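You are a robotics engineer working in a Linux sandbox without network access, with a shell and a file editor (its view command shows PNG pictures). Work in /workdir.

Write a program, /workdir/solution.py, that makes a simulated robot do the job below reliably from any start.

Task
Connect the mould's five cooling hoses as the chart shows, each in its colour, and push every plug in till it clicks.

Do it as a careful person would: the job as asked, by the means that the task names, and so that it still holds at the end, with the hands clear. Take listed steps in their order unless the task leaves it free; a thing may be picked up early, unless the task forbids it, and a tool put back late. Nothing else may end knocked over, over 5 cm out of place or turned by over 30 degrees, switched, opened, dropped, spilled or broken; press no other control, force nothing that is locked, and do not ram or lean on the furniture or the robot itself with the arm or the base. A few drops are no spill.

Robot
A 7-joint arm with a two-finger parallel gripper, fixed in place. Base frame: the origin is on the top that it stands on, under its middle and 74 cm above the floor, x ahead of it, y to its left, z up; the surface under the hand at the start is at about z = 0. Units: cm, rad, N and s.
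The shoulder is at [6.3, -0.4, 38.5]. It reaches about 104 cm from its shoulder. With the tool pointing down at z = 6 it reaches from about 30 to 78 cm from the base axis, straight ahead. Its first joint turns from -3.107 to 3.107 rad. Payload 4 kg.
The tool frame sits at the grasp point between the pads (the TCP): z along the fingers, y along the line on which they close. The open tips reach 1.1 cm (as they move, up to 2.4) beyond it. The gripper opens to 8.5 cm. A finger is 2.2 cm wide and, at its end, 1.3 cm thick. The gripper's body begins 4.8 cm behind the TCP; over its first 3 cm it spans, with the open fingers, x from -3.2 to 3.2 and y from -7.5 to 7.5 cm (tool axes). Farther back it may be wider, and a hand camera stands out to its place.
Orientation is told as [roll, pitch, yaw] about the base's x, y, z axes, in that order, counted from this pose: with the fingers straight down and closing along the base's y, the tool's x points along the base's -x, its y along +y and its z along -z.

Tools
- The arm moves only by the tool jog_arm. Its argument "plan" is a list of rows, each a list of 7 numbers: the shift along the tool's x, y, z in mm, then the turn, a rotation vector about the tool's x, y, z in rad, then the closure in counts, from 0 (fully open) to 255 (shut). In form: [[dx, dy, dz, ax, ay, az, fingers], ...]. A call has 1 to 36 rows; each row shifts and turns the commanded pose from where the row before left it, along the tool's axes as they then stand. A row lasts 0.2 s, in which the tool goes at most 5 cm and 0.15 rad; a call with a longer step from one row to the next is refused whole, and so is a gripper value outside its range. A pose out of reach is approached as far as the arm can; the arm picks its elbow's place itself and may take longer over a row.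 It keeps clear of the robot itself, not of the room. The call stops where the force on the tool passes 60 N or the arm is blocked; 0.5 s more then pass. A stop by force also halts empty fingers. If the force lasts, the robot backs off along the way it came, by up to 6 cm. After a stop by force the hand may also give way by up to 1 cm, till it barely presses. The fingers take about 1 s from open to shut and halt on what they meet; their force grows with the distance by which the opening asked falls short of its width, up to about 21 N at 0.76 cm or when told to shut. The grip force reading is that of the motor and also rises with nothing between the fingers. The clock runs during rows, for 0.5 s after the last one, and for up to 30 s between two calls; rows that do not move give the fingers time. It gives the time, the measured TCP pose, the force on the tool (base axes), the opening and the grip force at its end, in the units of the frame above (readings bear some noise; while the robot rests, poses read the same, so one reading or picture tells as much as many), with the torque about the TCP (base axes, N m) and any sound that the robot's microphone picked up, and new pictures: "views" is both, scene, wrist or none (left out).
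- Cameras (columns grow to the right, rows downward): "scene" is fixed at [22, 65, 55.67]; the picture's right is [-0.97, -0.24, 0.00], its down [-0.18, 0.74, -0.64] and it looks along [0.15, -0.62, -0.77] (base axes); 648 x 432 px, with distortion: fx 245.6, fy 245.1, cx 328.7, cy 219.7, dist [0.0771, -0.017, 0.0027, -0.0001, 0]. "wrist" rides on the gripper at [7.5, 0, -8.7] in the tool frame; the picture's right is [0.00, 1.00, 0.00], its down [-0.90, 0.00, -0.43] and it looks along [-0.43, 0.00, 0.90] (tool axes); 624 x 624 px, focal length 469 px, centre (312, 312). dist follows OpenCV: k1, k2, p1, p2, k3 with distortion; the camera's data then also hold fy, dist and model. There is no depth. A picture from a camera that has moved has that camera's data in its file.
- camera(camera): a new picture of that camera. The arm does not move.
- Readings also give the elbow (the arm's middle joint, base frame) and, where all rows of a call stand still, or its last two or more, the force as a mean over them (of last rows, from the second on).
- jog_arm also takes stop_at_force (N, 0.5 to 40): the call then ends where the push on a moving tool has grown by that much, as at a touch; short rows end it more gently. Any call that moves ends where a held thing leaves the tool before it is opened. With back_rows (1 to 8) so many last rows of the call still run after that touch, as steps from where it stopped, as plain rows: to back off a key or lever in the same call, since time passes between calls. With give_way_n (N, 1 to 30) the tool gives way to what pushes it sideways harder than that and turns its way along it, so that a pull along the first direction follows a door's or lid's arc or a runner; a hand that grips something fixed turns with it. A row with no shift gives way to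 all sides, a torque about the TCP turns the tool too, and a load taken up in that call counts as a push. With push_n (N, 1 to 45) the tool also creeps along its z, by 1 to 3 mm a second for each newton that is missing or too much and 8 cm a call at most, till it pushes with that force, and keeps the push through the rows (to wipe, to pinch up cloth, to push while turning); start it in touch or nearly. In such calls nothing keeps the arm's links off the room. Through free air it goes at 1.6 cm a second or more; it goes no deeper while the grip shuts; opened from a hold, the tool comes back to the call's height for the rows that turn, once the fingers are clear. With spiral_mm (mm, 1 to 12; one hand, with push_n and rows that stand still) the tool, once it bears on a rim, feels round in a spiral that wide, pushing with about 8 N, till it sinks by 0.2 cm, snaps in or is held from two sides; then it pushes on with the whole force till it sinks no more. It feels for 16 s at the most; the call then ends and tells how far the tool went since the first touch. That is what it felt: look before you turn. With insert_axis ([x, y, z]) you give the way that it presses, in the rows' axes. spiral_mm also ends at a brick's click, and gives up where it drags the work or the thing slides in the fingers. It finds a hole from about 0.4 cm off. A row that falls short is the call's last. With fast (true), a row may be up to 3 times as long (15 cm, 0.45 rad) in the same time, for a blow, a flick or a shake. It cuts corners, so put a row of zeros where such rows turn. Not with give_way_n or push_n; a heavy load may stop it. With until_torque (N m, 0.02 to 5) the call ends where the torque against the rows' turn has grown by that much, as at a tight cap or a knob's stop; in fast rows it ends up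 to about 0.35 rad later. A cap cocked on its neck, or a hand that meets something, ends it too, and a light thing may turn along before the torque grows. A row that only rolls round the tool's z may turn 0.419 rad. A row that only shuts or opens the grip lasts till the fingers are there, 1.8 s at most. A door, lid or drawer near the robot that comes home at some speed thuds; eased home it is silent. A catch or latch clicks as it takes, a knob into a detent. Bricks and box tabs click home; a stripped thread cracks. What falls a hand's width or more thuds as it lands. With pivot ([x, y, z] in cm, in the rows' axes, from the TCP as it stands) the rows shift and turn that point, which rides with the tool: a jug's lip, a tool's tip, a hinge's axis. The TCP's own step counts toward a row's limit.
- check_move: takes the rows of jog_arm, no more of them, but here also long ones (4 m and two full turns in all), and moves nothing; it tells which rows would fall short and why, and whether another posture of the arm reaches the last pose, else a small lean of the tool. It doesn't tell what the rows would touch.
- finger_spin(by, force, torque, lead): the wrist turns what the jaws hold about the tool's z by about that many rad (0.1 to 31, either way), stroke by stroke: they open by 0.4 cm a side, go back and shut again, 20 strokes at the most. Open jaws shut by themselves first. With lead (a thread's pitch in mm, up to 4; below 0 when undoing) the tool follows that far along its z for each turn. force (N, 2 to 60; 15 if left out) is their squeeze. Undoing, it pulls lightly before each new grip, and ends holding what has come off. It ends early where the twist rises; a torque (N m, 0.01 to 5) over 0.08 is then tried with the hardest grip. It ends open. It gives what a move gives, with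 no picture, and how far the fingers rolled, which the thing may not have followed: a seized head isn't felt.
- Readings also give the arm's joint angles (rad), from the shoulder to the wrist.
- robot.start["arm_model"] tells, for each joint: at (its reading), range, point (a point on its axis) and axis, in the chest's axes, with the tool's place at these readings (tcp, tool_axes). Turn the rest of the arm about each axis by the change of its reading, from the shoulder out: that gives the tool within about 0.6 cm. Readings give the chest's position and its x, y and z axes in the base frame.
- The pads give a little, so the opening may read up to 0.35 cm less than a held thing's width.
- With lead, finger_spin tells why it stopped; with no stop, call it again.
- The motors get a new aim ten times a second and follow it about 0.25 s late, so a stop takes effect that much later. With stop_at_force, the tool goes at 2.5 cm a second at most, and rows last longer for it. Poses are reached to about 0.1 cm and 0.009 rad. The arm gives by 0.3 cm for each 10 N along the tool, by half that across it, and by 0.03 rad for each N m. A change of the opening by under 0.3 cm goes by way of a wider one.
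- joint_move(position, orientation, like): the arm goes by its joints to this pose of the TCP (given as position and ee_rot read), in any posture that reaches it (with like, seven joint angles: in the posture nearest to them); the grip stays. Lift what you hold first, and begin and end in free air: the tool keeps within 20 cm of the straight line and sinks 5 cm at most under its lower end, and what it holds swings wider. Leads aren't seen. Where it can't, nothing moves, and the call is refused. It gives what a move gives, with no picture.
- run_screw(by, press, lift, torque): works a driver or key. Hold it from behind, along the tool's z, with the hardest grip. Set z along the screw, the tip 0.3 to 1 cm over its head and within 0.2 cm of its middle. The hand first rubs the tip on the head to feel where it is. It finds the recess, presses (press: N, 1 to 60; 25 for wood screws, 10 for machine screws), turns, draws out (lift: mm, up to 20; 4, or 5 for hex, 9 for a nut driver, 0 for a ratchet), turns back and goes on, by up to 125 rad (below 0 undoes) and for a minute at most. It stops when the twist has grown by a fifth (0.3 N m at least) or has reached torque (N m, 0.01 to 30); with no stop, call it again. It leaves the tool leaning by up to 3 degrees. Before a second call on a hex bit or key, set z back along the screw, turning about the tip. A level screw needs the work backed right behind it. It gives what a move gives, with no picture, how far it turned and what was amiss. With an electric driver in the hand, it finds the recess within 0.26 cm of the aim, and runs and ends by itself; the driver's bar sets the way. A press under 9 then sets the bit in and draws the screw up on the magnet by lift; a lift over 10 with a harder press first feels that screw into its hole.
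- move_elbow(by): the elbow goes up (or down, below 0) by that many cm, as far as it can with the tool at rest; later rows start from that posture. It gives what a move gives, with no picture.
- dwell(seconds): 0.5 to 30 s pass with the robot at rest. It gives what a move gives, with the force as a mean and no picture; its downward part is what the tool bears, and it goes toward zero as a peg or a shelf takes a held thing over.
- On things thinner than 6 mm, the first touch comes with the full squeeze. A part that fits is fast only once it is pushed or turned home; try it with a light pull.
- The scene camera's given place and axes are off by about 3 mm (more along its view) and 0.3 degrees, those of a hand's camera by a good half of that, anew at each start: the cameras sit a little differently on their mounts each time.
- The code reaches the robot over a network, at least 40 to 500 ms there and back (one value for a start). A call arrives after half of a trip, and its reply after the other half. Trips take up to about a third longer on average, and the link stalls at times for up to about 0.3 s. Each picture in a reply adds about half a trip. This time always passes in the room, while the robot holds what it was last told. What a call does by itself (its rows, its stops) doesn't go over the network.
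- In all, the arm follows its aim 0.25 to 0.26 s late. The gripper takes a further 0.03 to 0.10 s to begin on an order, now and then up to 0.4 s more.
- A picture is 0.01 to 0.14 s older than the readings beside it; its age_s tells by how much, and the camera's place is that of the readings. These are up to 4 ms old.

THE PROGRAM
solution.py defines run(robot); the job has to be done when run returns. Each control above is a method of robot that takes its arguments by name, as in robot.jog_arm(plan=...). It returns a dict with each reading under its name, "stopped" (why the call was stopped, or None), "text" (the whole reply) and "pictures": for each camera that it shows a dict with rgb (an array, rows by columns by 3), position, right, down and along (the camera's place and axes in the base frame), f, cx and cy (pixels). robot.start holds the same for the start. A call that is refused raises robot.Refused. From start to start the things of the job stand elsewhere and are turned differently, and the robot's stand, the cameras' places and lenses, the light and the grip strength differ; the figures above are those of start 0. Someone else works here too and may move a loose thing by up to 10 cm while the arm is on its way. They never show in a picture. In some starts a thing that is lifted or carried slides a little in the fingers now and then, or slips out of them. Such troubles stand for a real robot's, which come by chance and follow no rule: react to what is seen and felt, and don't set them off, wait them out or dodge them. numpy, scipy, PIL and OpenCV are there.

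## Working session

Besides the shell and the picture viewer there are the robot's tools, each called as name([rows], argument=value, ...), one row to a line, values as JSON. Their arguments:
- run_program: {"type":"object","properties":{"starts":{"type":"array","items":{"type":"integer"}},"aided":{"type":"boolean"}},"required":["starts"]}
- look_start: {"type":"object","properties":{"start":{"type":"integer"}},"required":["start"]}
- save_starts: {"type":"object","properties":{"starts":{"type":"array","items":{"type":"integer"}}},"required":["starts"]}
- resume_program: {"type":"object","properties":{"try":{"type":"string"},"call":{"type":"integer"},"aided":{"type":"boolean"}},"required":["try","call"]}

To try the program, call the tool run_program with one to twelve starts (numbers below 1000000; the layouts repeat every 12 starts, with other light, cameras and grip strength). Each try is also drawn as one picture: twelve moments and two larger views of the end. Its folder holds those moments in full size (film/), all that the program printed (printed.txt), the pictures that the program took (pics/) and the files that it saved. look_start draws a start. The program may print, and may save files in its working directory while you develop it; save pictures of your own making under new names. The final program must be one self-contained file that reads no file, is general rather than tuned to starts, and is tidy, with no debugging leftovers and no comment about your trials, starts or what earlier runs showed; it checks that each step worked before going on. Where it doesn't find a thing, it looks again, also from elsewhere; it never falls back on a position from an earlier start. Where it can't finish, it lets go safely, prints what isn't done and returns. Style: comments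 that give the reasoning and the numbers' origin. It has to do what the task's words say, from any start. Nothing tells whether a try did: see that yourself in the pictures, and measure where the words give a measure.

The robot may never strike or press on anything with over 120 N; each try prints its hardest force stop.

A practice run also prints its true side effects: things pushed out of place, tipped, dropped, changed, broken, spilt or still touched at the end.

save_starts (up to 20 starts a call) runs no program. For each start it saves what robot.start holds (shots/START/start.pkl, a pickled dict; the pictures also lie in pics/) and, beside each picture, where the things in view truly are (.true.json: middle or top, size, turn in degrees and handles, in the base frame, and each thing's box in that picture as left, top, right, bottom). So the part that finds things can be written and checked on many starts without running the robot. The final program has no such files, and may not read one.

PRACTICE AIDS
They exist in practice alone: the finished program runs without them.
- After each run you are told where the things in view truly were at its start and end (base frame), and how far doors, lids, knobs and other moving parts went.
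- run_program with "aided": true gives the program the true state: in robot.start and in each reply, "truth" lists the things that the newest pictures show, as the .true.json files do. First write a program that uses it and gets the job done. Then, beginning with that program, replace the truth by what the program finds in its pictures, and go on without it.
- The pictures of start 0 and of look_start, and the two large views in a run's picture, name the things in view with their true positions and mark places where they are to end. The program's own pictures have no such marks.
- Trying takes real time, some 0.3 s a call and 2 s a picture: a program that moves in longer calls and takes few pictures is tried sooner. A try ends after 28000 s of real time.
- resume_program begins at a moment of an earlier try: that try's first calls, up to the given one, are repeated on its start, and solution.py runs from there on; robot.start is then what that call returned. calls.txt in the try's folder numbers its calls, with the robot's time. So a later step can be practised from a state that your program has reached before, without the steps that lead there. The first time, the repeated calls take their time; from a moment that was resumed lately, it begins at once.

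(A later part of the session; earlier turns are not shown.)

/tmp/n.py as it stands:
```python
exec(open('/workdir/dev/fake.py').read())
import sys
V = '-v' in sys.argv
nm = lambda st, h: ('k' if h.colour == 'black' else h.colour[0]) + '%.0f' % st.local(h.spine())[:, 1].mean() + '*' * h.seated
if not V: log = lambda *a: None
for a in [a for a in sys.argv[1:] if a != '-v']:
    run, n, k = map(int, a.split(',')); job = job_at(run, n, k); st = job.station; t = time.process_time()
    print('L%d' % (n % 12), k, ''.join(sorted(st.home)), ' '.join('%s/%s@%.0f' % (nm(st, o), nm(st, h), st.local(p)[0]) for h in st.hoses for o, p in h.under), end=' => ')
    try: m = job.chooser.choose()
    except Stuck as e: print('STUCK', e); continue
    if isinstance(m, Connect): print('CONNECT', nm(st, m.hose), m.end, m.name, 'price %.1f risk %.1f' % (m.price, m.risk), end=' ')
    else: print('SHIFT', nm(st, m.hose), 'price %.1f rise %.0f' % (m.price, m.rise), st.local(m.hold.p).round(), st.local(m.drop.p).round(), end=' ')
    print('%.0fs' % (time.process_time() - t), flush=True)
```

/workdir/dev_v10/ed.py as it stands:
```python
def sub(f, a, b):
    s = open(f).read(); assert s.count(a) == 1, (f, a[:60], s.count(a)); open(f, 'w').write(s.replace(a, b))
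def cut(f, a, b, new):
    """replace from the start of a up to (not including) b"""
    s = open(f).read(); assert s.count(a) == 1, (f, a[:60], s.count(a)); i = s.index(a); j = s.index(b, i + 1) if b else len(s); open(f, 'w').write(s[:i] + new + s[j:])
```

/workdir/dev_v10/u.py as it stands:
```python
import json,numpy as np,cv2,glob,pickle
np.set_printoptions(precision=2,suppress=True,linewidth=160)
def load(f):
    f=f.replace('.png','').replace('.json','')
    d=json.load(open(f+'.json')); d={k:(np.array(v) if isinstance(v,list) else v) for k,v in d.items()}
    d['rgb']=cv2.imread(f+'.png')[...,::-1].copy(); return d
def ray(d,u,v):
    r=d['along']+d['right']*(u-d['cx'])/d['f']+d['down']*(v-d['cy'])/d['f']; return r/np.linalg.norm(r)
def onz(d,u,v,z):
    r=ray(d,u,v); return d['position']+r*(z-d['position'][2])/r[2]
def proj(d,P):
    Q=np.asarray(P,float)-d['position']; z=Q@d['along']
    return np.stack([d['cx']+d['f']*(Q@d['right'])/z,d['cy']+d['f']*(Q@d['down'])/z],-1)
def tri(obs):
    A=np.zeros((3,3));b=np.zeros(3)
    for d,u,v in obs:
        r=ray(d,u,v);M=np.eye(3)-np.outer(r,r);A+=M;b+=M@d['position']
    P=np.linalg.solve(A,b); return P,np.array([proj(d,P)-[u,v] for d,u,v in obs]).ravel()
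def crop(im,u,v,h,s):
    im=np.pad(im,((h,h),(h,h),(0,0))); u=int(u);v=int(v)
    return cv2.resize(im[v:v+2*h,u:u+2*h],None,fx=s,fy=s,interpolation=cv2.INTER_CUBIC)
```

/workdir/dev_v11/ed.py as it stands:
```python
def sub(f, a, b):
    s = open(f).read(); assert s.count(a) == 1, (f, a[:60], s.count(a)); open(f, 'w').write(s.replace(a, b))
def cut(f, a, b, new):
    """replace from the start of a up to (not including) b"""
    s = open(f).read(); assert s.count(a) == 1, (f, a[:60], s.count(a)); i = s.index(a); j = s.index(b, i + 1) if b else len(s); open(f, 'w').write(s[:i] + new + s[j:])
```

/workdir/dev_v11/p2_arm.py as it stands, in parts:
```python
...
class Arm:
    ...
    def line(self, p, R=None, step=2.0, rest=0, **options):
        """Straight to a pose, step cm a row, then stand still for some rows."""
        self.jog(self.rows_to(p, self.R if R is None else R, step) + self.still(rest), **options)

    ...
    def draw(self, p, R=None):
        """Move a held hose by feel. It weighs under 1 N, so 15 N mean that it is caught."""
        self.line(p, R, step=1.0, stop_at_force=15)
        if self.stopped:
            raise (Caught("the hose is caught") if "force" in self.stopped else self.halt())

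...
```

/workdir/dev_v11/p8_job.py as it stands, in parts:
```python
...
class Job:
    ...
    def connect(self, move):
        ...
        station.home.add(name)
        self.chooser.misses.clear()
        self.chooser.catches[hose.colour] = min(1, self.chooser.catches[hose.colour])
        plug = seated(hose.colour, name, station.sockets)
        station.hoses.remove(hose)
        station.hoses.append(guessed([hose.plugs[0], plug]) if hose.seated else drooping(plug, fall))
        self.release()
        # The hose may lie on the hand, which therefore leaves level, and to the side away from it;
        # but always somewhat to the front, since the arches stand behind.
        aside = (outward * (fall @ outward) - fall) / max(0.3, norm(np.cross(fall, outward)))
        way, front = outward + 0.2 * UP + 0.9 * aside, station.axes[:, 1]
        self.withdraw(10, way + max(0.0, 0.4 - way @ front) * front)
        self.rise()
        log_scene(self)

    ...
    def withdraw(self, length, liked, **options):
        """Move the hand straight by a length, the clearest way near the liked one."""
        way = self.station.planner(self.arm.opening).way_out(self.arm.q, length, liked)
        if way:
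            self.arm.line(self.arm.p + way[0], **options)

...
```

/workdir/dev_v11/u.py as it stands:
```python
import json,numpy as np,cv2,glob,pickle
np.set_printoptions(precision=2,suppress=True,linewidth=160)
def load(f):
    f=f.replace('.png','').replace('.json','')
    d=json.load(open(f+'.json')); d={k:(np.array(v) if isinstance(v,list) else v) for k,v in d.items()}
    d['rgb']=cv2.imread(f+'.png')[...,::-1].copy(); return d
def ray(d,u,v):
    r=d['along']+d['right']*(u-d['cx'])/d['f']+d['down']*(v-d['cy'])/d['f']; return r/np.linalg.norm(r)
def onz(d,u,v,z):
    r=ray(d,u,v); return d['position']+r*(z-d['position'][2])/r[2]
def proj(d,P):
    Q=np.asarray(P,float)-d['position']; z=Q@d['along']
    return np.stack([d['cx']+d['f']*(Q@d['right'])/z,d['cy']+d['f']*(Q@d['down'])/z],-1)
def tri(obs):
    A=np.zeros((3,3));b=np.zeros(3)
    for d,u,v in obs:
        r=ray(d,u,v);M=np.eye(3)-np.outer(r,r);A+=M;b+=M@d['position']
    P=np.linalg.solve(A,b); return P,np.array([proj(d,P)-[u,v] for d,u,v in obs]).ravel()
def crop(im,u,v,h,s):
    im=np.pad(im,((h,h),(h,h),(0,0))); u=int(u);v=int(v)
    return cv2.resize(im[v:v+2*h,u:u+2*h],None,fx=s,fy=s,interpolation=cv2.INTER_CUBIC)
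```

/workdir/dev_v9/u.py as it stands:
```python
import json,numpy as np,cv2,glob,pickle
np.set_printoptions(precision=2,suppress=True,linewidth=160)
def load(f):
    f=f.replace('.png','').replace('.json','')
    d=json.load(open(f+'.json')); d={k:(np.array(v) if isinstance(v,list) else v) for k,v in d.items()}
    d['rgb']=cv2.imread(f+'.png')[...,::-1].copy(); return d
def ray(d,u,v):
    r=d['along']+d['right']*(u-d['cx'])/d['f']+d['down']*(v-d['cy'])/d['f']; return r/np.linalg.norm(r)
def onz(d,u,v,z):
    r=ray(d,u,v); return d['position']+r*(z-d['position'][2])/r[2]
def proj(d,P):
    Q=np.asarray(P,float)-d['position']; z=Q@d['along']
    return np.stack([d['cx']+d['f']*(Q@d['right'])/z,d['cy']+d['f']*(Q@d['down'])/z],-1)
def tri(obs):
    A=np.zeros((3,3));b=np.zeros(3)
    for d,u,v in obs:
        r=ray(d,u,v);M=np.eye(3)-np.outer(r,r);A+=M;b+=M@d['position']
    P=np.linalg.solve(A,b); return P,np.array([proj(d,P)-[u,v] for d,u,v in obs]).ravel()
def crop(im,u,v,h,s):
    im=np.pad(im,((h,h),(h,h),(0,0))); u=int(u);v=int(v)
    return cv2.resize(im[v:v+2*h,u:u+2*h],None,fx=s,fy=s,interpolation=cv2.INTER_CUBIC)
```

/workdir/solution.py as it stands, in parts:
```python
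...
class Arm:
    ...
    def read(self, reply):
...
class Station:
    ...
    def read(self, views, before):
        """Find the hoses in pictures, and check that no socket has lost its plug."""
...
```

```bash
cd /workdir; d=runs/049_start150; sed -n '/^survey 1 /,/^survey 5 /p' $d/log.txt | grep -v "prove" | cut -c1-200; cat /tmp/u.py; cat dev/chk.py; grep -n "" $d/calls.txt | sed -n '1,3p'
```

```text
survey 1 7 views t 56 cpu 18
    red 0.14 [-34  11   1] 0.90 [21 15  1] 0.92 top 1 under black@-12
    red 0.14 [12 21  1] 0.89 [-43  21   1] 0.85 top 1
    blue 0.16 [-34  23   1] 0.86 [13 25  1] 0.87 top 1
    blue 0.20 [-36  17   1] 0.85 [10 17  1] 0.86 top 1 under black@-22
    black 0.22 [ 5 10  1] 0.82 [-24  18   1] 0.70 top 1
CONNECT red 0 5 price 6.8 risk 1.7 lean 45
  close score 0.90 moved [-0.    0.05  0.03] [-0.   -0.01  0.  ] 
  at grip [-0.05  0.01  0.04] None
  opening 1.47
  side 60 fall 146
  held score 0.78 moved [-0.07  0.07  0.09] [-0.    0.01  0.  ] 
  push 9 [-4.69 -1.25 13.67]  False
  poke [-0.06 -0.19 -0.8 ]
  push 20 [-4.68 -1.24 12.97] snap True
  pull [-0.03 -0.18 -1.49]  stopped in row 5: the force on the tool changed by as much as was asked; the commanded pose now lies on the row's line, as far along as the tool got
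  push 25 [-4.65 -1.24 12.97]  True
  scene 1 t 134
  leave [ 1.84  1.86 27.02] [-14.34  -2.49  41.16] False
  scene 2 t 147
survey 2 4 views t 171 cpu 35
    red 0.20 5 [-40  20   1] 0.87 top 21
    red 0.20 [-34  11   1] 0.67 [21 15  1] 0.92 top 1 under black@-13
    blue 0.32 [10 17  1] 0.87 [-35  17   2] 0.40 top 1 under black@-23
    blue 0.16 [-34  23   1] 0.83 [13 25  1] 0.88 top 1
    black 0.22 [ 5 10  1] 0.83 [-24  18   1] 0.71 top 1
  shift red price 2.2 4.4 up 0.0 = 3.5 turn 110 rise 11 [-22.26   5.65  15.95] -> [ 8.22 10.01 15.95]
SHIFT red
  at grip [-0.04  0.04 -0.02] None
  opening 0.62
  leave [ 9.14  6.56 22.02] [11.57 15.17 42.01] False
survey 3 4 views t 266 cpu 43
    red 0.21 5 [0 8 1] 0.86 top 22
    red 0.16 [-34  11   1] 0.84 [21 15  1] 0.91 top 1 under black@-10
    blue 0.16 [13 25  1] 0.86 [-34  23   1] 0.77 top 1
    blue 0.20 [-36  17   1] 0.70 [10 17  1] 0.86 top 1 under black@-22
    black 0.31 [ 5 10  1] 0.44 [-24  18   1] 0.76 top 1
  shift red price 0.4 1.4 up 0.0 = 0.8 turn 40 rise 8 [ 6.45 11.71  3.63] -> [-5.57 16.    3.63]
SHIFT red
  at grip [0.03 0.03 0.01] None
  opening 0.64
  leave [-11.08  16.5    7.92] [-8.87 25.28 27.99] False
survey 4 4 views t 357 cpu 51
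    red 0.20 5 [-9  9  1] 0.86 top 22
    red 0.19 [-34  11   1] 0.75 [21 15  1] 0.91 top 1 under black@-11
    blue 0.14 [13 25  1] 0.88 [-34  23   1] 0.82 top 1
    blue 0.26 [10 17  1] 0.59 [-37  17   1] 0.86 top 1 under black@-20
    black 0.30 [ 5 11  1] 0.65 [-24  18   1] 0.73 top 1
CONNECT red 1 D price 5.3 risk 2.5 lean 35
  close score 0.93 moved [ 0.03  0.01 -0.04] [-0.01  0.03  0.01] 
  at grip [ 0.13 -0.03 -0.  ] None
  opening 1.49
  side 75 fall 0
  held score 0.82 moved [0.08 0.1  0.11] [ 0.01  0.02 -0.02] 
  push 9 [-27.34  -0.65  10.91]  False
  poke [-0.09 -0.07 -0.83]
  push 20 [-27.31  -0.71   9.95] snap True
  pull [-0.03 -0.07 -1.77]  stopped in row 4: the force on the tool changed by as much as was asked; the commanded pose now lies on the row's line, as far along as the tool got
  regrip 1.47
  push 25 [-27.36  -0.76  10.07]  True
  scene 3 t 425
  leave [-26.87  12.1   15.1 ] [-34.42   7.87  35.55] False
  scene 4 t 438
survey 5 4 views t 464 cpu 64
exec(open('/workdir/dev/fake.py').read())
import sys
run, n = int(sys.argv[1]), int(sys.argv[2]); Station.pile = lambda s, v: None
for k in map(int, sys.argv[3:]):
    job = job_at(run, n, k); st = job.station; views = views_at(run, n, job.d, st.mount, st.blocks.boxes); out = []
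    for c, *names in CHART:
        for name in names:
            if name in st.home:
                p = seated(c, name, st.sockets); z = np.arange(-.4, .9, .05)
                s = plug_scores(views, c, p.back + z[:, None] * UP, np.tile(p.axis, (len(z), 1)), 0.15)
                out.append('%s %+.2f (%.2f)' % (name, z[s.argmax()], s.max()))
    print(k, len(views), *out)
# chk.py : lines "start colour x y z x y z ..." on stdin; names the sockets of each hose from the true plug middles
import sys, numpy as np
P = {"5": (-5.5, -2.8, 11.6), "3": (0.5, -2.8, 11.6), "2": (5.5, -2.8, 11.6), "6": (-5.5, 2.8, 11.6), "4": (0.5, 2.8, 11.6), "1": (5.5, 2.8, 11.6),
     "D": (-27.8, -2.8, 9.1), "B": (-22.2, -2.8, 9.1), "C": (-27.8, 2.8, 9.1), "A": (-22.2, 2.8, 9.1)}
N = list(P); Q = np.array([P[n] for n in N])
for l in sys.stdin:
    w = l.split(); cols = w[1::7]; X = np.array([[float(v) for v in w[2 + 7 * i:8 + 7 * i]] for i in range(5)]).reshape(10, 3)
    best = None
    for a in np.radians(np.arange(0, 360, .25)):
        R = np.array([[np.cos(a), -np.sin(a), 0], [np.sin(a), np.cos(a), 0], [0, 0, 1]]); Y = Q @ R.T; Y[:, :2] += X[:, :2].mean(0) - Y[:, :2].mean(0)
        d = np.linalg.norm(X[:, None] - Y, axis=-1); e = d.min(1).max()
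        if best is None or e < best[0]: best = (e, d.argmin(1))
    got = sorted(c + ':' + ''.join(sorted(N[k] for k in best[1][2 * i:2 * i + 2])) for i, c in enumerate(cols))
    print(w[0], 'worst %.2f' % best[0], got, 'OK' if got == sorted(['b:3B', 'r:5D', 'r:2C', 'b:6A', 'k:14']) and best[0] < .3 else 'NO')
1:1 1.0 s jog_arm
2:2 5.0 s joint_move
3:3 6.7 s joint_move
```

```bash
cd /workdir; nproc; export OMP_NUM_THREADS=1; python3 /tmp/n.py 49,152,5 49,147,8 49,149,8 2>&1 | tail; cat dev/strip.py | head -60
```

```text
2
L8 5 35BD k9/r10@-17 => SHIFT k9 price 2.8 rise 5 [-27.  11.   3.] [-18.  20.   3.] 6s
L3 8 235BCD k8/b8@-7 k8/b8@-12 => SHIFT k8 price 1.9 rise 5 [ 8. 11.  3.] [10. 17.  3.] 5s
L5 8 235BCD k8/b10@4 => SHIFT k8 price 1.5 rise 5 [-15.   7.   3.] [-16.  20.   3.] 6s
# builds the final program: the parts without their debug lines
import glob, re, ast, sys
src = ''.join(open(f).read().strip('\n') + '\n\n\n' for f in sorted(glob.glob('/workdir/dev/p[1-8]*.py')))
src = '\n'.join(l for l in src.split('\n') if not re.match(r'\s*log(_\w+)?\(', l) and '# DEBUG' not in l).rstrip('\n') + '\n'
tree = ast.parse(src); assert not re.search(r'\blog(_\w+)?\(|DEBUG|\btime\.|open\(', src)
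names = [n.id for n in ast.walk(tree) if isinstance(n, ast.Name) and isinstance(n.ctx, ast.Load)] + [n.attr for n in ast.walk(tree) if isinstance(n, ast.Attribute) and isinstance(n.ctx, ast.Load)]
for n in ast.walk(tree):
    if isinstance(n, (ast.FunctionDef, ast.ClassDef)) and n.name not in names and n.name not in ('run', '__init__'): print('unused def', n.name)
    if isinstance(n, ast.Name) and isinstance(n.ctx, ast.Store) and n.id not in names and n.id != '_': print('unused name', n.id)
    if isinstance(n, ast.FunctionDef):
        st = {m.id for m in ast.walk(n) if isinstance(m, ast.Name) and isinstance(m.ctx, ast.Store)} | {a.arg for a in n.args.args}
        ld = {m.id for m in ast.walk(n) if isinstance(m, ast.Name) and isinstance(m.ctx, ast.Load)}
        if st - ld - {'_', 'self'}: print('unused in', n.name, st - ld - {'_', 'self'})
for i, l in enumerate(src.split('\n'), 1):
    if len(l) > 116: print('long', i, len(l), l.strip()[:60])
open(sys.argv[1], 'w').write(src); print(src.count('\n'), 'lines')
```

```bash
cd /workdir; export OMP_NUM_THREADS=1; for n in 150 144 145 146 147 133; do echo $n; k=$(ls runs/049_start$n/survey*.pkl | wc -l); python3 /tmp/u.py 49 $n 3 5 6 8 $k 2>&1 | cut -c1-200; done; cat dev/p4_plug.py | sed -n 1,170p
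```

```text
150
3 4 5 +0.10 (0.48)
5 4 D +0.50 (0.42) 5 +0.25 (0.49)
6 4 B +0.25 (0.31) D +0.50 (0.41) 5 +0.30 (0.49)
8 4 B +0.25 (0.26) 3 +0.20 (0.28) D +0.45 (0.33) 5 +0.25 (0.31)
15 4 B +0.25 (0.25) 3 +0.10 (0.17) D +0.45 (0.29) 5 +0.25 (0.30) C +0.05 (0.26) 2 +0.20 (0.15) A +0.30 (0.15) 6 +0.20 (0.31) 4 +0.30 (0.34) 1 +0.25 (0.28)
144
3 4 B +0.20 (0.46) 3 +0.15 (0.44)
5 4 B +0.15 (0.42) 3 +0.15 (0.42) D +0.10 (0.39) 5 +0.05 (0.50)
6 4 B +0.25 (0.40) 3 +0.15 (0.34) D +0.05 (0.38) 5 +0.10 (0.46) 2 -0.00 (0.40)
8 4 B +0.20 (0.42) 3 +0.15 (0.37) D +0.10 (0.32) 5 +0.05 (0.42) C +0.25 (0.18) 2 +0.05 (0.50) 6 +0.15 (0.44)
12 4 B +0.15 (0.35) 3 +0.10 (0.36) D +0.10 (0.26) 5 +0.05 (0.39) C +0.05 (0.31) 2 +0.10 (0.29) A +0.10 (0.36) 6 +0.20 (0.48) 4 +0.20 (0.43) 1 +0.25 (0.33)
145
3 4 D +0.15 (0.41) 5 +0.05 (0.51)
5 4 B +0.30 (0.33) D +0.20 (0.48) 5 +0.20 (0.50)
6 4 B +0.30 (0.38) D +0.15 (0.38) 5 +0.10 (0.53)
8 4 B +0.30 (0.41) 3 +0.20 (0.40) D +0.15 (0.38) 5 +0.10 (0.50)
15 4 B +0.25 (0.14) 3 +0.15 (0.34) D +0.05 (0.25) 5 +0.10 (0.41) C +0.10 (0.27) 2 +0.15 (0.40) A +0.25 (0.37) 6 +0.15 (0.35) 4 +0.25 (0.29) 1 +0.40 (0.31)
146
3 4 5 +0.15 (0.48)
5 4 3 +0.25 (0.39) D +0.05 (0.26) 5 +0.10 (0.38)
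6 4 B +0.20 (0.28) 3 +0.30 (0.40) D -0.00 (0.25) 5 +0.15 (0.53)
8 4 B +0.15 (0.30) 3 +0.25 (0.34) D +0.05 (0.19) 5 +0.10 (0.48) C +0.15 (0.25) 2 +0.10 (0.43)
13 4 B +0.20 (0.24) 3 -0.20 (0.14) D +0.10 (0.19) 5 +0.15 (0.46) C +0.20 (0.26) 2 +0.15 (0.44) A +0.20 (0.30) 6 +0.15 (0.36) 4 +0.25 (0.23) 1 +0.25 (0.32)
147
3 4 B +0.30 (0.42) 3 +0.20 (0.41)
5 4 B +0.25 (0.40) 3 +0.15 (0.45) 5 +0.10 (0.44)
6 4 B +0.20 (0.38) 3 +0.25 (0.36) D +0.05 (0.41) 5 +0.05 (0.43)
8 4 B +0.20 (0.34) 3 +0.15 (0.44) D +0.05 (0.33) 5 +0.10 (0.48) C +0.10 (0.36) 2 +0.05 (0.52)
14 4 B +0.20 (0.23) 3 +0.20 (0.21) D +0.15 (0.24) 5 +0.05 (0.41) C +0.05 (0.28) 2 +0.05 (0.34) A +0.15 (0.29) 6 +0.20 (0.39) 4 +0.25 (0.35) 1 +0.25 (0.35)
133
3 4 D +0.05 (0.36) 5 +0.15 (0.42)
5 4 B +0.25 (0.29) D +0.10 (0.47) 5 +0.15 (0.42)
6 4 B +0.30 (0.35) 3 +0.25 (0.28) D +0.10 (0.40) 5 +0.10 (0.43)
8 4 B +0.25 (0.31) 3 +0.30 (0.26) D +0.15 (0.33) 5 +0.10 (0.37) C +0.05 (0.35) 2 +0.15 (0.37)
13 4 B +0.25 (0.21) 3 +0.20 (0.25) D -0.05 (0.26) 5 +0.10 (0.39) C +0.10 (0.24) 2 +0.15 (0.36) A +0.20 (0.23) 6 +0.15 (0.29) 4 +0.30 (0.24) 1 +0.45 (0.29)

# ---------------------------------------------------------------- plugs in pictures

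class Plug:
    """A plug's colour, the point where the hose enters it, and its axis towards the tip."""

    def __init__(self, colour, back, axis, score=0.0, socket=None):
        self.colour, self.back, self.axis = colour, np.asarray(back, float), unit(axis)
        self.score, self.socket = score, socket

    def moved(self, p, R):
        return Plug(self.colour, p + R @ self.back, R @ self.axis, self.score, self.socket)

    def in_tool(self, p, R):
        return self.moved(-R.T @ p, R.T)

    def at(self, s):
        return self.back + np.multiply.outer(s, self.axis)

    def apart(self, other):
        ends = np.array([0.0, PLUG_LENGTH])
        return norm(self.at(ends) - other.at(ends)).max()


def outline():
    """Points on the edges of a plug as a camera sees it. Each row holds the place (along the
    plug, sideways, towards the camera), the outward normal (along, sideways) and a weight."""
    def flank(s, radius, weight=1.0):
        return [(s, side * radius, 0, 0, side, weight) for side in (-1, 1)]

    def ring(s, radius, angles, out, weight):
        return [(s, radius * math.sin(a), radius * math.cos(a), out, 0, weight) for a in angles]

    sleeve = [row for s in (0.9, 1.5, 2.1, 2.7) for row in flank(s, SLEEVE_RADIUS)]
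    sleeve += flank(0.3, 0.65) + flank(-0.4, HOSE_RADIUS)
    sleeve += ring(SLEEVE_END, SLEEVE_RADIUS, (-0.7, -0.3, 0.3, 0.7), 1, 1.5)
    sleeve += ring(0.0, 0.58, (-1.1, -0.5, 0.5, 1.1), -1, 1.0)
    brass = flank(3.7, HEX_RADIUS, 0.5) + flank(4.5, NIPPLE_RADIUS) + flank(5.0, NIPPLE_RADIUS)
    brass += ring(SLEEVE_END, SLEEVE_RADIUS, (-0.7, 0.7), -1, 0.5)
    brass += ring(PLUG_LENGTH, 0.3, (-0.5, 0.5), 1, 2.0)
    return np.array(sleeve + brass), len(sleeve)


OUTLINE, SLEEVE_ROWS = outline()


def plug_scores(views, colour, back, axis, reach, sharp=0.0):
    """How well plug poses fit the pictures, from 0 to 1.

    Colours are compared reach cm inside and outside the outline. Highlights and reflections
    blur those, so a share of the score (sharp) can go to any step in the raw picture."""
    s, side, near, out_s, out_side, weight = OUTLINE.T
    total, count = 0.0, 0.0
    for view in views:
        ray = unit(back + 2.7 * axis - view.eye)
        sideways = unit(np.cross(axis, ray))
        # A tip that points at the camera shows its far rim in outline.
        lift = near * np.where(s == PLUG_LENGTH, np.sign(dot(ray, axis))[:, None], 1)
        frame = np.stack([axis, sideways, np.cross(axis, sideways)], 1)
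        points = back[:, None] + np.stack([s + 0 * lift, side + 0 * lift, lift], -1) @ frame
        uv = view.project(points)
        normal = view.project(points + 0.1 * np.c_[out_s, out_side, 0 * s] @ frame) - uv
        length = norm(normal)[..., None] + 1e-6
        step = normal / length * np.maximum(1.2, 10 * reach * length)
        both = np.stack([uv - step, uv + step])
        inside, outside = np.concatenate([lookup(view.maps[colour], both[:, :, :SLEEVE_ROWS]),
                                          lookup(view.maps["brass"], both[:, :, SLEEVE_ROWS:])], -1)
        fit = inside - outside
        if sharp:
            inside, outside = lookup(view.rgb, np.stack([uv - normal / length, uv + normal / length]))
            contrast = norm(inside - outside) / (norm(inside + outside) + 0.15)
            fit = (1 - sharp) * fit + sharp * 1.5 * contrast / (contrast + 0.15)
        seen = weight * view.shows(points, uv) / weight.sum()
        total, count = total + (seen * fit).sum(1), count + seen.sum(1)
    return total / np.maximum(count, min(2, len(views)))


def climb(score, x, spread, rounds, rng):
    """Random search for the best score near x, narrowing as the best samples gather."""
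    scatter = np.diag(spread)
    for _ in range(rounds):
        tries = x + rng.standard_normal((100, len(x))) @ scatter
        best = tries[np.argsort(-score(tries))[:14]]
        steps, x = best - x, best.mean(0)
        scatter = np.linalg.cholesky(0.7 * steps.T @ steps / 14 + 0.3 * scatter.T @ scatter).T
    return x


def fit_plug(views, plug, stages):
    """Refine a plug's pose. A stage is (reach, sharp) for plug_scores and a search radius."""
    rng = np.random.default_rng(0)
    views = [view for view in views if view.shows(plug.at(np.array([0.0, 2.7, 5.0]))).any()] or views
    for reach, sharp, radius in stages:
        middle, axis, turns = plug.at(2.7), plug.axis, np.array(square_to(plug.axis))

        def pose(x):
            tilted = unit(axis + x[:, 3:] @ turns)
            return middle + x[:, :3] - 2.7 * tilted, tilted

        def score(x):
            back, tilted = pose(x)
            sunk = np.maximum(0, 0.7 - back[:, 2] - tilted[:, 2] * np.array([[0.75], [HEX_END]])).max(0)
            return plug_scores(views, plug.colour, back, tilted, reach, sharp) - 0.5 * sunk

        back, axis = pose(climb(score, np.zeros(5), radius * np.array([1, 1, 1, 0.4, 0.4]), 6, rng)[None])
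        plug = Plug(plug.colour, back[0], axis[0])
    plug.score = plug_scores(views, plug.colour, plug.back[None], plug.axis[None], 0.25)[0]
    return plug


# Stages for fit_plug: each searches about as far as the one before may have left the plug off.
ROUGH = ((0.35, 0.0, 0.5), (0.15, 0.0, 0.2))
FINE = ((0.4, 0.0, 0.6), (0.15, 0.0, 0.2), (0.1, 0.6, 0.07))


def fit_held(view, plug, R):
    """Refine the pose of a plug between the pads, which leave it only their own plane.

    One picture tells its distance by its length, but its tilt only faintly, so it is taken
    to have stayed as it was unless the picture says otherwise."""
    rng, flat = np.random.default_rng(0), R[:, 1]
    frame = np.array([plug.axis, np.cross(flat, plug.axis), flat])

    def pose(x):
        axis = unit(plug.axis + x[:, 3:] @ frame[1:])
        return plug.at(2.2) + x[:, :3] @ frame - 2.2 * axis, axis

    def score(x, reach, sharp):
        # The pads let it slide along itself more easily than across, and hardly tilt.
        unlikely = np.log1p((x / [0.4, 0.12, 0.12, 0.015, 0.03]) ** 2).sum(1)
        return plug_scores([view], plug.colour, *pose(x), reach, sharp) - 0.012 * unlikely

    slides = np.arange(-2.0, 2.1, 0.1)[:, None] * np.eye(5)[0]
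    x = slides[score(slides, 0.3, 0.0).argmax()]
    for reach, sharp, radius in ((0.25, 0.0, 0.3), (0.12, 0.5, 0.2), (0.1, 0.75, 0.1)):
        x = climb(lambda y: score(y, reach, sharp), x, radius * np.array([0.6, 1, 0.3, 0.3, 0.1]), 9, rng)
    back, axis = pose(x[None])
    return Plug(plug.colour, back[0], axis[0], plug_scores([view], plug.colour, back, axis, 0.25)[0])


def sphere(count):
    """Directions spread evenly on a spiral."""
    z = 1 - (2 * np.arange(count) + 1) / count
    return heading(2.39996 * np.arange(count)) * np.sqrt(1 - z * z)[:, None] + z[:, None] * UP


def share(views, name, points):
    """The part of the pictures showing these points in which they are of that colour."""
    seen = np.array([view.shows(points) for view in views])
    return (seen * [view.at(name, points) for view in views]).sum(0) / np.maximum(seen.sum(0), 2)


def plug_guesses(views, sockets):
    """Rough plug poses, the best first: brass that the pictures agree on, a sleeve behind it."""
    spots = [np.zeros((0, 3))]
    for view in views:
        blobs = view.maps["fitting"]
        peaks = np.argwhere((blobs > 0.45) & (blobs == cv2.dilate(blobs, np.ones((9, 9)))))[:150, ::-1]
        if len(peaks):
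            along = view.on_level(peaks[:, None], np.arange(0.75, 25, 0.3)[:, None])
            spots.append(along[np.arange(len(peaks)), share(views, "fitting", along).argmax(1)])
    spots = np.concatenate(spots)
    # The sockets are brass too.
    spots = spots[norm((spots[:, None] - (sockets - UP)) * [1, 1, 0.8]).min(-1) > 1.5]
    if not len(spots):
        return []
    agreed, kept = share(views, "fitting", spots), []
    for i in np.argsort(-agreed):
        if agreed[i] > 0.3 and (not kept or norm(spots[kept] - spots[i]).min() > 0.7):
            kept.append(i)
```

```bash
cd /workdir; d=runs/049_start150; python3 - <<'E'
import cv2, numpy as np
d='/workdir/runs/049_start150/'
ims=[cv2.resize(cv2.imread(d+f),None,fx=1.5,fy=1.5,interpolation=cv2.INTER_CUBIC) for f in ('scene03.jpg','scene04.jpg')]
a=np.hstack(ims); b=cv2.imread(d+'survey05.jpg')[:480]; b=cv2.resize(b,(a.shape[1],int(480*a.shape[1]/b.shape[1])))
cv2.imwrite('/tmp/m.jpg',np.vstack([a,b]))
E
awk '$2>415 && $2<470' $d/calls.txt
```

```text
188 416.4 s jog_arm
189 417.8 s jog_arm
190 418.8 s jog_arm
191 419.8 s jog_arm
192 421.0 s jog_arm
193 424.6 s jog_arm
194 424.7 s camera
195 425.8 s jog_arm
196 427.2 s jog_arm
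197 428.9 s jog_arm
198 438.4 s jog_arm
199 438.5 s camera
200 441.2 s joint_move
201 443.3 s joint_move
202 444.7 s jog_arm
203 444.8 s camera
204 448.3 s joint_move
205 451.1 s joint_move
206 451.2 s camera
207 454.8 s joint_move
208 456.8 s joint_move
209 457.1 s camera
210 460.0 s joint_move
211 462.9 s joint_move
212 464.0 s joint_move
213 464.0 s camera
```

View /tmp/m.jpg

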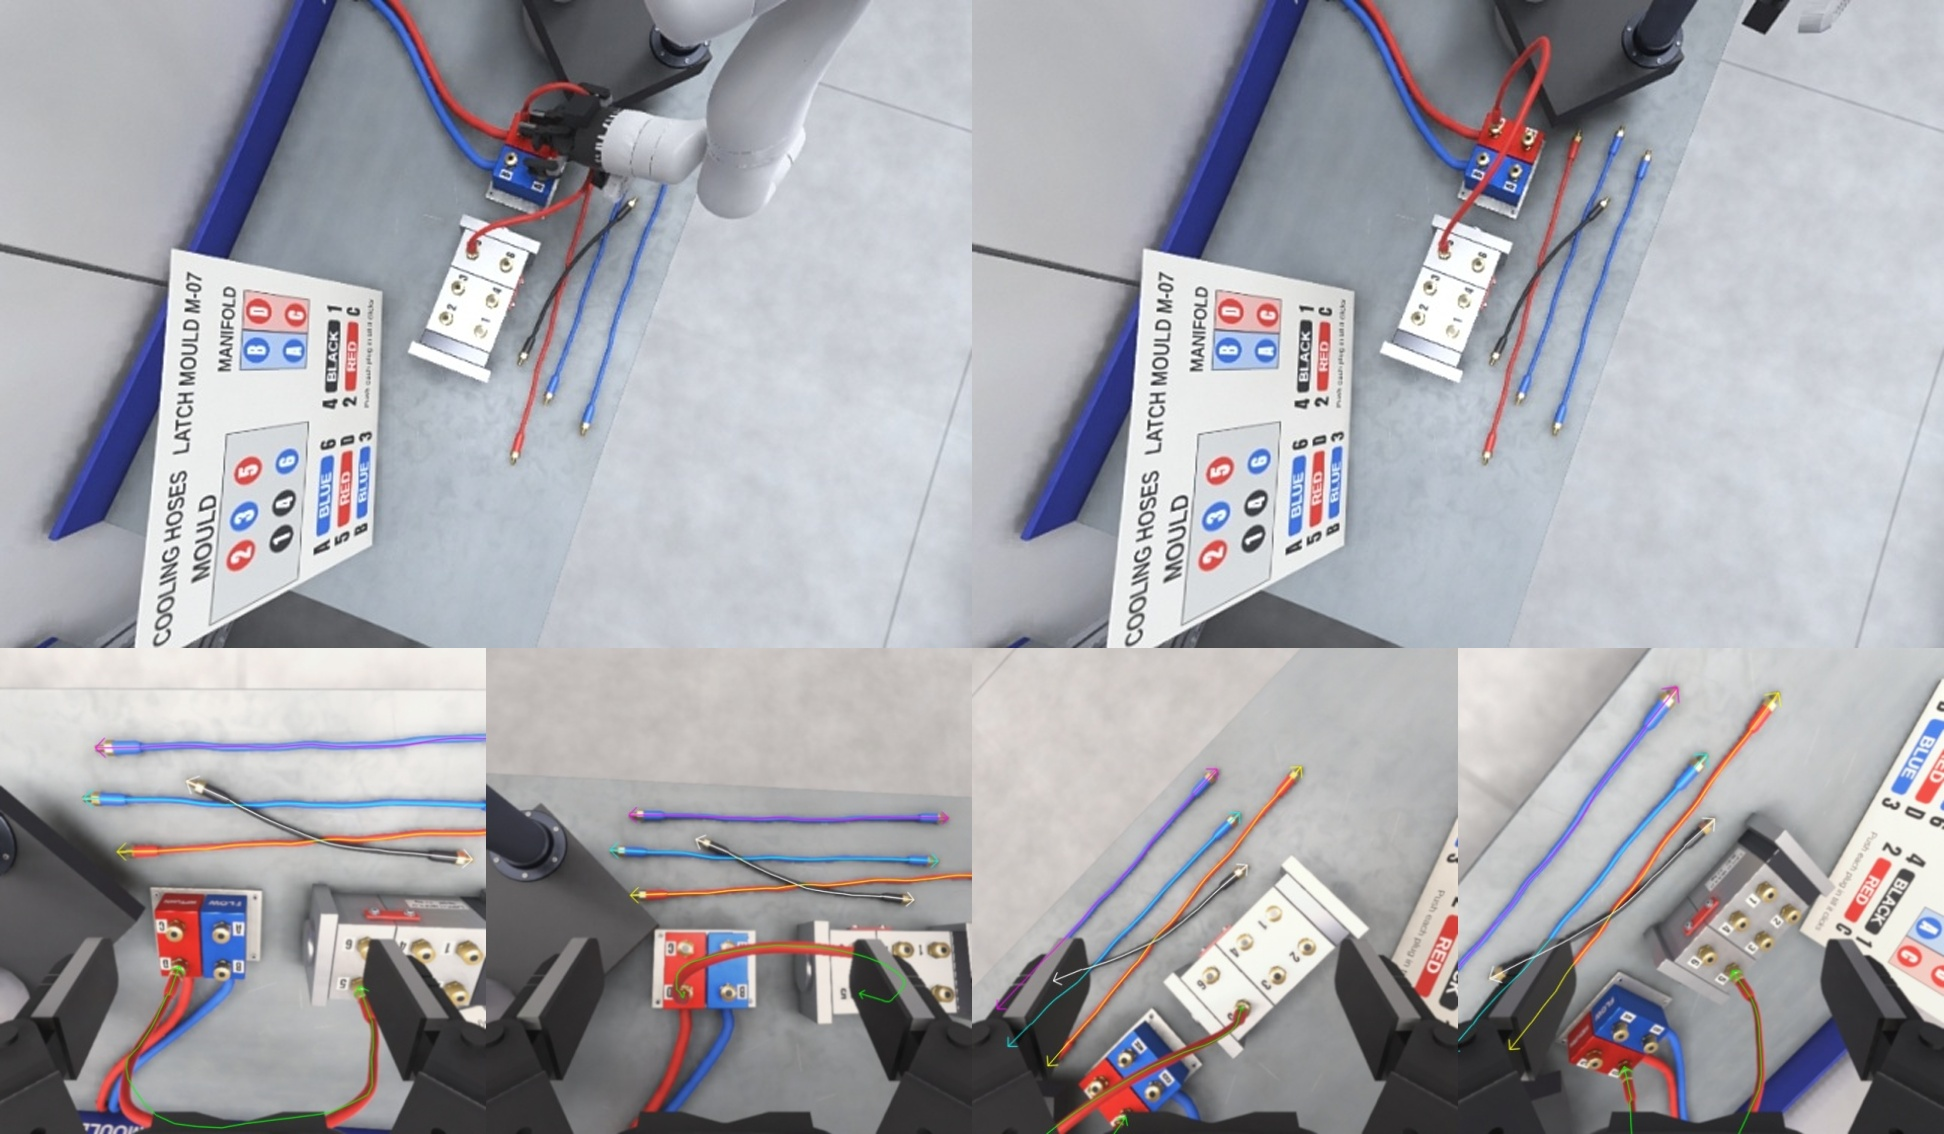

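```bash
cd /workdir; cat dev/p3_view.py | sed -n 1,150p; grep -n "def seated" -A8 dev/p4_plug.py
```

```text
# ---------------------------------------------------------------- pictures

def ramp(x, zero, one):
    """0 at zero, 1 at one, and linear between."""
    return np.clip((x - zero) / (one - zero), 0, 1)


def lookup(image, uv):
    """Bilinear values of an image at pixel positions; 0 outside it."""
    # remap takes no more than 32767 positions to a row, so they are folded into rows of 1024.
    flat = np.zeros((-(-uv[..., 0].size // 1024) * 1024, 2), np.float32)
    flat[:uv[..., 0].size] = np.clip(uv.reshape(-1, 2), -9, 9999)
    values = cv2.remap(image, flat.reshape(-1, 1024, 2), None, cv2.INTER_LINEAR)
    return values.reshape(len(flat), -1)[:uv[..., 0].size].reshape(uv.shape[:-1] + image.shape[2:])


class View:
    """A picture of the hand camera: its place, and how much each pixel is of each colour."""

    def __init__(self, picture, mount, opening):
        self.given = (np.array(picture["position"], float), Rotation.from_matrix(
            np.column_stack([picture["right"], picture["down"], picture["along"]])).as_matrix())
        self.f = picture["f"]
        self.age = picture.get("age_s")  # DEBUG
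        self.centre = np.array([picture["cx"], picture["cy"]]) - 0.5
        self.size = np.array(picture["rgb"].shape[1::-1])
        self.correct(mount.error)
        self.open, self.sight = self.clear_of_fingers(mount, opening), None
        rgb = cv2.GaussianBlur(picture["rgb"].astype(np.float32), (0, 0), 0.6) / 255
        # The bench is grey, so the weakly coloured pixels tell the cast and the exposure.
        top = rgb.max(2)
        grey = (top - rgb.min(2) < 0.22 * top) & (top > 0.2) & (self.open > 0)
        unclipped = rgb[grey & (top < 0.95)]
        cast = np.median(unclipped, axis=0) if len(unclipped) > 500 else np.full(3, 0.6, np.float32)
        # Their median is the bench's brightness. Where that is clipped, it is 1.2 times the lower quartile.
        lower, level = np.percentile(rgb[grey].mean(1), [25, 50]) if grey.sum() > 500 else (0.5, 0.6)
        level = max(level, 1.2 * lower) if level > 0.95 else level
        self.rgb = np.minimum(rgb * (cast.mean() / cast), np.maximum(rgb, cast.mean() / cast.max()))
        r, g, b = np.moveaxis(self.rgb, -1, 0)
        # Colours are ratios to the strongest channel, so that shade doesn't change them. Each ramp
        # lies between the value of the grey steel and that of the thing's own surface.
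        top = self.rgb.max(2) + 0.04
        red = ramp((r - np.maximum(g, b)) / top, 0.22, 0.46)
        # Where blue is clipped, green tells it: on a blue hose it exceeds red by 0.4 as much at most.
        blue = ramp(np.maximum(b - r, (rgb[..., 2] > 0.97) * (g - r) / 0.4) / top, 0.26, 0.52)
        brass = ramp((np.minimum(r, 1.15 * g) - b) / top, 0.09, 0.26) * ramp(g / (r + 0.01), 0.5, 0.66)
        black = ramp(top / level, 0.74, 0.5) * (1 - np.maximum(np.maximum(red, blue), brass))
        self.maps = {"red": red, "blue": blue, "black": black, "brass": brass}
        for name, image in self.maps.items():
            self.maps[name] = (image * self.open).astype(np.float32)
        # Brass as round blobs, with the highlights on it filled in.
        filled = cv2.morphologyEx(self.maps["brass"], cv2.MORPH_CLOSE, np.ones((7, 7)))
        self.maps["fitting"] = cv2.GaussianBlur(filled, (0, 0), 2.5)

    def correct(self, error):
        """Set the camera's place from the given one and the mount's error."""
        eye, axes = self.given
        self.eye, self.axes = eye + axes @ error[:3], axes @ spin(error[3:])

    def clear_of_fingers(self, mount, opening):
        """1 where the fingers leave the picture free; all of it if the opening is None."""
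        mask = np.ones(self.size[::-1], np.uint8)
        balls = HAND_BALLS[:0] if opening is None else np.r_[finger_balls(opening), HAND_BALLS[:2]]
        for (x, y, depth), radius in zip((balls[:, :3] - mount.place) @ mount.axes, balls[:, 3]):
            if depth > 4:
                u, v = self.centre + self.f * np.array([x, y]) / depth
                cv2.circle(mask, (int(u), int(v)), int(self.f * (radius + 0.4) / depth), 0, -1)
        return mask.astype(np.float32)

    def depth(self, points):
        return (points - self.eye) @ self.axes[:, 2]

    def project(self, points):
        local = (points - self.eye) @ self.axes
        return self.centre + self.f * local[..., :2] / np.maximum(local[..., 2:], 1.0)

    def rays(self, uv):
        xy = (np.asarray(uv, float) - self.centre) / self.f
        return unit(np.concatenate([xy, np.ones_like(xy[..., :1])], -1) @ self.axes.T)

    def on_level(self, uv, z):
        ray = self.rays(uv)
        return self.eye + ray * (z - self.eye[2]) / np.minimum(ray[..., 2:], -0.05)

    def at(self, name, points):
        return lookup(self.maps[name], self.project(points))

    def hide_behind(self, blocks):
        """Note for each pixel how deep the camera sees before it meets one of the blocks."""
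        rays = self.rays(np.stack(np.meshgrid(*(np.arange(1, n, 3) for n in self.size)), -1))
        far = np.full(rays.shape[:2], 999.0)
        for centre, half, axes, _ in blocks:
            faces = (np.array([-half, half]) - (self.eye - centre) @ axes) / (rays @ axes + 1e-9)[..., None, :]
            enter, leave = faces.min(-2).max(-1), faces.max(-2).min(-1)
            far = np.where((enter < leave) & (enter > 0), np.minimum(far, enter), far)
        self.sight = cv2.resize((far * (rays @ self.axes[:, 2])).astype(np.float32), tuple(self.size),
                                interpolation=cv2.INTER_NEAREST)

    def shows(self, points, uv=None):
        """1 for points that are in the picture and not hidden by a finger or a block."""
        uv = self.project(points) if uv is None else uv
        seen = lookup(self.open, uv)
        return seen if self.sight is None else seen * (self.depth(points) < lookup(self.sight, uv) + 0.3)


class Mount:
    """Where the camera sits on the tool, and the error of that: a shift and a turn."""

    def __init__(self, arm, picture):
        self.place = arm.R.T @ (np.array(picture["position"]) - arm.p)
        axes = np.column_stack([picture["right"], picture["down"], picture["along"]])
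        self.axes = Rotation.from_matrix(arm.R.T @ axes).as_matrix()
        self.error = np.zeros(6)

    def poses(self, eyes, targets, downs):
        """Tool poses that aim the camera at the targets, the picture's foot towards downs."""
        along = unit(targets - eyes)
        down = across(downs, along)
        R = np.stack([np.cross(down, along), down, along + 0 * down], -1) @ self.axes.T
        return eyes - R @ self.place, R


# ---------------------------------------------------------------- the sockets

MANIFOLD_U = -25.0  # the manifold's middle from the mould's, near enough for a first look
SOCKET_PATTERN = {**MOULD, **{k: (u + MANIFOLD_U, v, z) for k, (u, v, z) in MANIFOLD.items()}}


def block_sockets(block, pose):
    """The mouths of a block's sockets at a pose (x, y, yaw)."""
    x, y, yaw = pose
    return {name: spin(UP * yaw) @ at + (x, y, 0) for name, at in block.items()}


def ring_map(view, corner, cell, cells, z):
    """How much each cell of a level grid looks like a brass disc on other ground."""
    x, y = np.meshgrid(*(corner[i] + cell * np.arange(cells) for i in (0, 1)))
    brass = view.at("brass", np.stack([x, y, np.full_like(x, z)], -1))
    k = np.arange(-math.ceil(2.4 / cell), math.ceil(2.4 / cell) + 1) * cell
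    r = np.hypot(k[:, None], k)
    inner, outer = (r > 0.45) & (r < SOCKET_RADIUS), (r > 1.7) & (r < 2.4)  # the face, and beyond the hex
    kernel = inner / inner.sum() - 1.5 * outer / outer.sum()
    return np.clip(cv2.filter2D(brass, -1, kernel.astype(np.float32)), 0, 0.6) / 0.6


def match_pattern(view, pattern, middle, span, yaws, slack):
    """The pose at which the most sockets of a pattern lie on brass discs, and its score."""
    cell, margin = 0.25, 32  # no socket is as far as the margin from the mould's middle
    cells = int(2 * (span + margin) / cell)
290:def seated(colour, name, sockets):
291-    """The plug that is home in a socket: its hex rests on the mouth."""
292-    return Plug(colour, sockets[name] + HEX_END * UP, -UP, 0.85, name)
293-
294-
295-def curve(plugs, bulge):
296-    """A hose that leaves both plugs in line with them, as a Bezier curve; bulge sets its length."""
297-    t = np.linspace(0, 1, 25)[:, None]
298-    a, b, c, d = plugs[0].back, plugs[0].at(-bulge), plugs[1].at(-bulge), plugs[1].back
```

```bash
cd /workdir; cat > /tmp/e.py <<'E'
from ed import *
sub('p2_arm.py', '''        """Move a held hose by feel. It weighs under 1 N, so 15 N mean that it is caught."""
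        self.line(p, R, step=1.0, stop_at_force=15)
''', '''        """Move a held hose by feel. It weighs under 1 N, so 10 N mean that it is caught; and
        13 N would begin to draw out its seated plug."""
        self.line(p, R, step=1.0, stop_at_force=10)
''')
sub('p8_job.py', '''        # but always somewhat to the front, since the arches stand behind.
''', '''        # but always somewhat to the front, since the arches stand behind. One that is hooked
        # under the hand holds it back, and comes off as the hand rises.
''')
sub('p8_job.py', '''self.withdraw(10, way + max(0.0, 0.4 - way @ front) * front)''', '''self.withdraw(10, way + max(0.0, 0.4 - way @ front) * front, stop_at_force=6)''')
E
(cd dev; PYTHONPATH=. python3 /tmp/e.py); ls runs | grep -E "start(9|21|33|45|57|69|81|93|105|117|129|141)$"; ls runs/047_start141 | head -70; ls shots/9 shots/9/* | head -30
```

```text
009_start9
013_start9
014_start9
015_start21
016_start9
017_start21
018_start21
019_start21
020_start21
021_start21
022_start21
023_start21
024_start21
025_start21
026_start21
027_start21
028_start21
029_start33
030_start45
031_start45
035_start57
036_start69
037_start9
038_start81
039_start93
041_start105
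042_start117
045_start129
047_start141
calls.txt
close01.pkl
close03.pkl
close05.pkl
close07.pkl
close09.pkl
close11.pkl
close13.pkl
close15.pkl
close17.pkl
film
film.png
held02.pkl
held04.pkl
held06.pkl
held08.pkl
held10.pkl
held12.pkl
held14.pkl
held16.pkl
held18.pkl
log.txt
pics
printed.txt
scene01.jpg
scene02.jpg
scene03.jpg
scene04.jpg
scene05.jpg
scene06.jpg
scene07.jpg
scene08.jpg
scene09.jpg
scene10.jpg
scene11.jpg
scene12.jpg
scene13.jpg
scene14.jpg
scene15.jpg
scene16.jpg
scene17.jpg
scene18.jpg
scene19.jpg
scene20.jpg
scene21.jpg
solution.py
survey01.jpg
survey01.pkl
survey02.jpg
survey02.pkl
survey03.jpg
survey03.pkl
survey04.jpg
survey04.pkl
survey05.jpg
survey05.pkl
survey06.jpg
survey06.pkl
survey07.jpg
survey07.pkl
survey08.jpg
survey08.pkl
survey09.jpg
survey09.pkl
survey10.jpg
survey10.pkl
survey11.jpg
survey11.pkl
survey12.jpg
survey12.pkl
shots/9/start.pkl

shots/9:
pics
start.pkl

shots/9/pics:
000_scene.json
000_scene.png
000_scene.true.json
000_wrist.json
000_wrist.png
000_wrist.true.json
```

```bash
cd /workdir; sed -n '/^survey 9 /,$p' runs/047_start141/log.txt | grep -v prove | cut -c1-190; python3 - <<'E'
import json
t=json.load(open('/workdir/shots/9/pics/000_scene.true.json'))
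for x in (t if isinstance(t,list) else t.get('things',t)): 
    if 'black' in str(x.get('name')) or 'mould' in str(x.get('name')): print(x)
E
```

```text
survey 9 4 views t 762 cpu 111
    red 0.37 5 D top 33
    red 0.28 C 2 top 27
    blue 0.35 B 3 top 27
    blue 0.19 6 [21 24  2] 0.71 top 21
    black 0.29 [15  5  1] 0.59 [-15  10   1] 0.73 top 1
CONNECT blue 1 A price 0.9 risk 0.0 lean 45
  close score 0.94 moved [ 0.18  0.05 -0.03] [ 0.01  0.   -0.01] 
  at grip [ 0.06 -0.04  0.01] None
  opening 1.48
  side 90 fall 0
  held score 0.91 moved [-0.    0.06 -0.  ] [ 0.01  0.01 -0.01] 
  push 9 [-22.28   4.64  11.05]  False
  poke [-0.02  0.05 -0.83]
  push 20 [-22.25   4.64  10.44] snap True
  pull [-0.01  0.02 -1.44]  stopped in row 4: the force on the tool changed by as much as was asked; the commanded pose now lies on the row's line, as far along as the tool got
  push 25 [-22.23   4.63  10.43]  True
  scene 15 t 809
  leave [-29.36  16.77  17.12] [-31.6   25.44  36.93] False
  scene 16 t 823
survey 10 4 views t 846 cpu 120
    red 0.40 5 D top 33
    red 0.29 2 C top 27
    blue 0.36 B 3 top 26
    blue 0.21 A 6 top 29
    black 0.34 shown 0.88 [-15  10   1] 0.72 [15  5  1] 0.68 top 2
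  shift black price 0.7 2.0 up 0.0 = 1.3 turn 9 rise 5 [-12.32   9.47   2.72] -> [-23.6   17.55   3.02]
SHIFT black
  at grip [ 0.09  0.02 -0.04] None
  opening 0.63
TROUBLE the hose is caught
  scene 17 t 874
  leave [-14.8   12.01  10.54] [-17.03  20.56  30.8 ] False
survey 11 4 views t 911 cpu 130
    red 0.48 5 D top 33
    red 0.19 2 C top 28
    blue 0.30 B 3 top 28
    blue 0.21 6 A top 30
    black 0.32 [15  6  1] 0.71 [-15  10   1] 0.70 top 1
CONNECT black 1 1 price 6.8 risk 4.2 lean 0
  close score 0.82 moved [0.07 0.04 0.01] [-0.    0.    0.01] 
  at grip [-0.09 -0.05  0.04] None
  opening 1.47
  side 120 fall 52
  held score 0.45 moved [-0.07  0.11 -0.21] [-0.01 -0.03 -0.11] 
  push 9 [ 4.59  4.39 13.71]  True
  poke [0.06 0.18 0.1 ]
  push 9 [ 4.55  4.62 13.7 ]  True
  poke [0.21 0.35 0.1 ]
  push 9 [ 4.42  4.59 13.73]  True
  poke [0.09 0.45 0.12]
  push 9 [ 4.76  4.03 12.99]  True
  poke [-0.08 -0.19 -0.62]
  push 20 [ 4.72  4.05 12.79]  True
  push 32 [ 4.72  4.12 12.29] snap True
  pull [-0.08 -0.19 -1.27]  stopped in row 5: the force on the tool changed by as much as was asked; the commanded pose now lies on the row's line, as far along as the tool got
  push 25 [ 4.69  4.15 12.22]  False
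  scene 18 t 1016
  leave [-6.09 12.18 16.29] [-8.58 20.8  36.29] False
  scene 19 t 1030
survey 12 4 views t 1053 cpu 138
    red 0.48 5 D top 33
    red 0.28 2 C top 28
    blue 0.44 3 B top 25
    blue 0.21 6 A top 29
    black 0.76 shown 0.12 1 [-17   2  24] 0.00 top 24
survey 13 6 views t 1067 cpu 143
    red 0.48 5 D top 33
    red 0.21 2 C top 28
    blue 0.31 B 3 top 27
    blue 0.18 6 A top 29
    black 0.44 1 [15  5  1] 0.64 top 17
survey 14 8 views t 1079 cpu 149
    red 0.48 5 D top 33
    red 0.22 C 2 top 27
    blue 0.31 B 3 top 27
    blue 0.18 6 A top 29
    black 0.85 shown 0.12 1 [29 -2 21] 0.00 top 24
TROUBLE no plug can be reached
  scene 20 t 1079
survey 15 4 views t 1105 cpu 156
    red 0.25 D 5 top 32
    red 0.21 2 C top 28
    blue 0.30 3 B top 27
    blue 0.22 6 A top 29
    black 0.46 shown 0.88 1 [15  5  1] 0.73 top 16
survey 16 6 views t 1131 cpu 163
    red 0.25 D 5 top 32
    red 0.21 2 C top 28
    blue 0.30 B 3 top 28
    blue 0.22 6 A top 29
    black 0.80 shown 0.12 1 [28  2 13] 0.00 top 19
survey 17 8 views t 1146 cpu 170
    red 0.25 D 5 top 32
    red 0.21 2 C top 28
    blue 0.31 B 3 top 28
    blue 0.20 6 A top 29
    black 0.87 shown 0.06 1 [ 0 21 25] 0.00 top 24
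TROUBLE no plug can be reached
  scene 21 t 1146
survey 18 7 views t 1185 cpu 179
    red 0.26 5 D top 32
    red 0.21 2 C top 28
    blue 0.30 B 3 top 28
    blue 0.19 6 A top 29
    black 0.48 1 [15  5  1] 0.73 top 17
survey 19 9 views t 1208 cpu 187
    red 0.26 5 D top 32
    red 0.19 C 2 top 28
    blue 0.30 B 3 top 28
    blue 0.19 6 A top 29
    black 0.51 1 [15  5  1] 0.67 top 17
survey 20 11 views t 1221 cpu 193
    red 0.26 5 D top 32
    red 0.20 C 2 top 27
    blue 0.30 B 3 top 28
    blue 0.19 6 A top 29
    black 0.80 shown 0.06 1 [-4 -9 16] 0.00 top 25
GIVING UP no plug can be reached
END ['1', '2', '3', '5', '6', 'A', 'B', 'C', 'D'] cpu 194
{'name': 'black hose', 'centre': [48.2, -43.7, 0.5], 'corners': [[40.6, -33.1, 0.8], [40.6, -33.1, 0.8], [56.2, -54.2, 0.8], [56.2, -54.2, 0.8]], 'top_z': 0.8, 'box': [330, 246, 353, 271]}
```

View /workdir/runs/047_start141/survey12.jpg

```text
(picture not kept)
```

```bash
cd /workdir; python3 dev/strip.py /workdir/solution.py && cp solution.py final_v4.py && python3 -c "import ast;ast.parse(open('solution.py').read())"; OMP_NUM_THREADS=1 python3 -c "import solution"
```

```text
long 1795 125 move = Shift(worth + 0.3 * total[k] + 0.7 * upset[index[i]] 
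2131 lines
```

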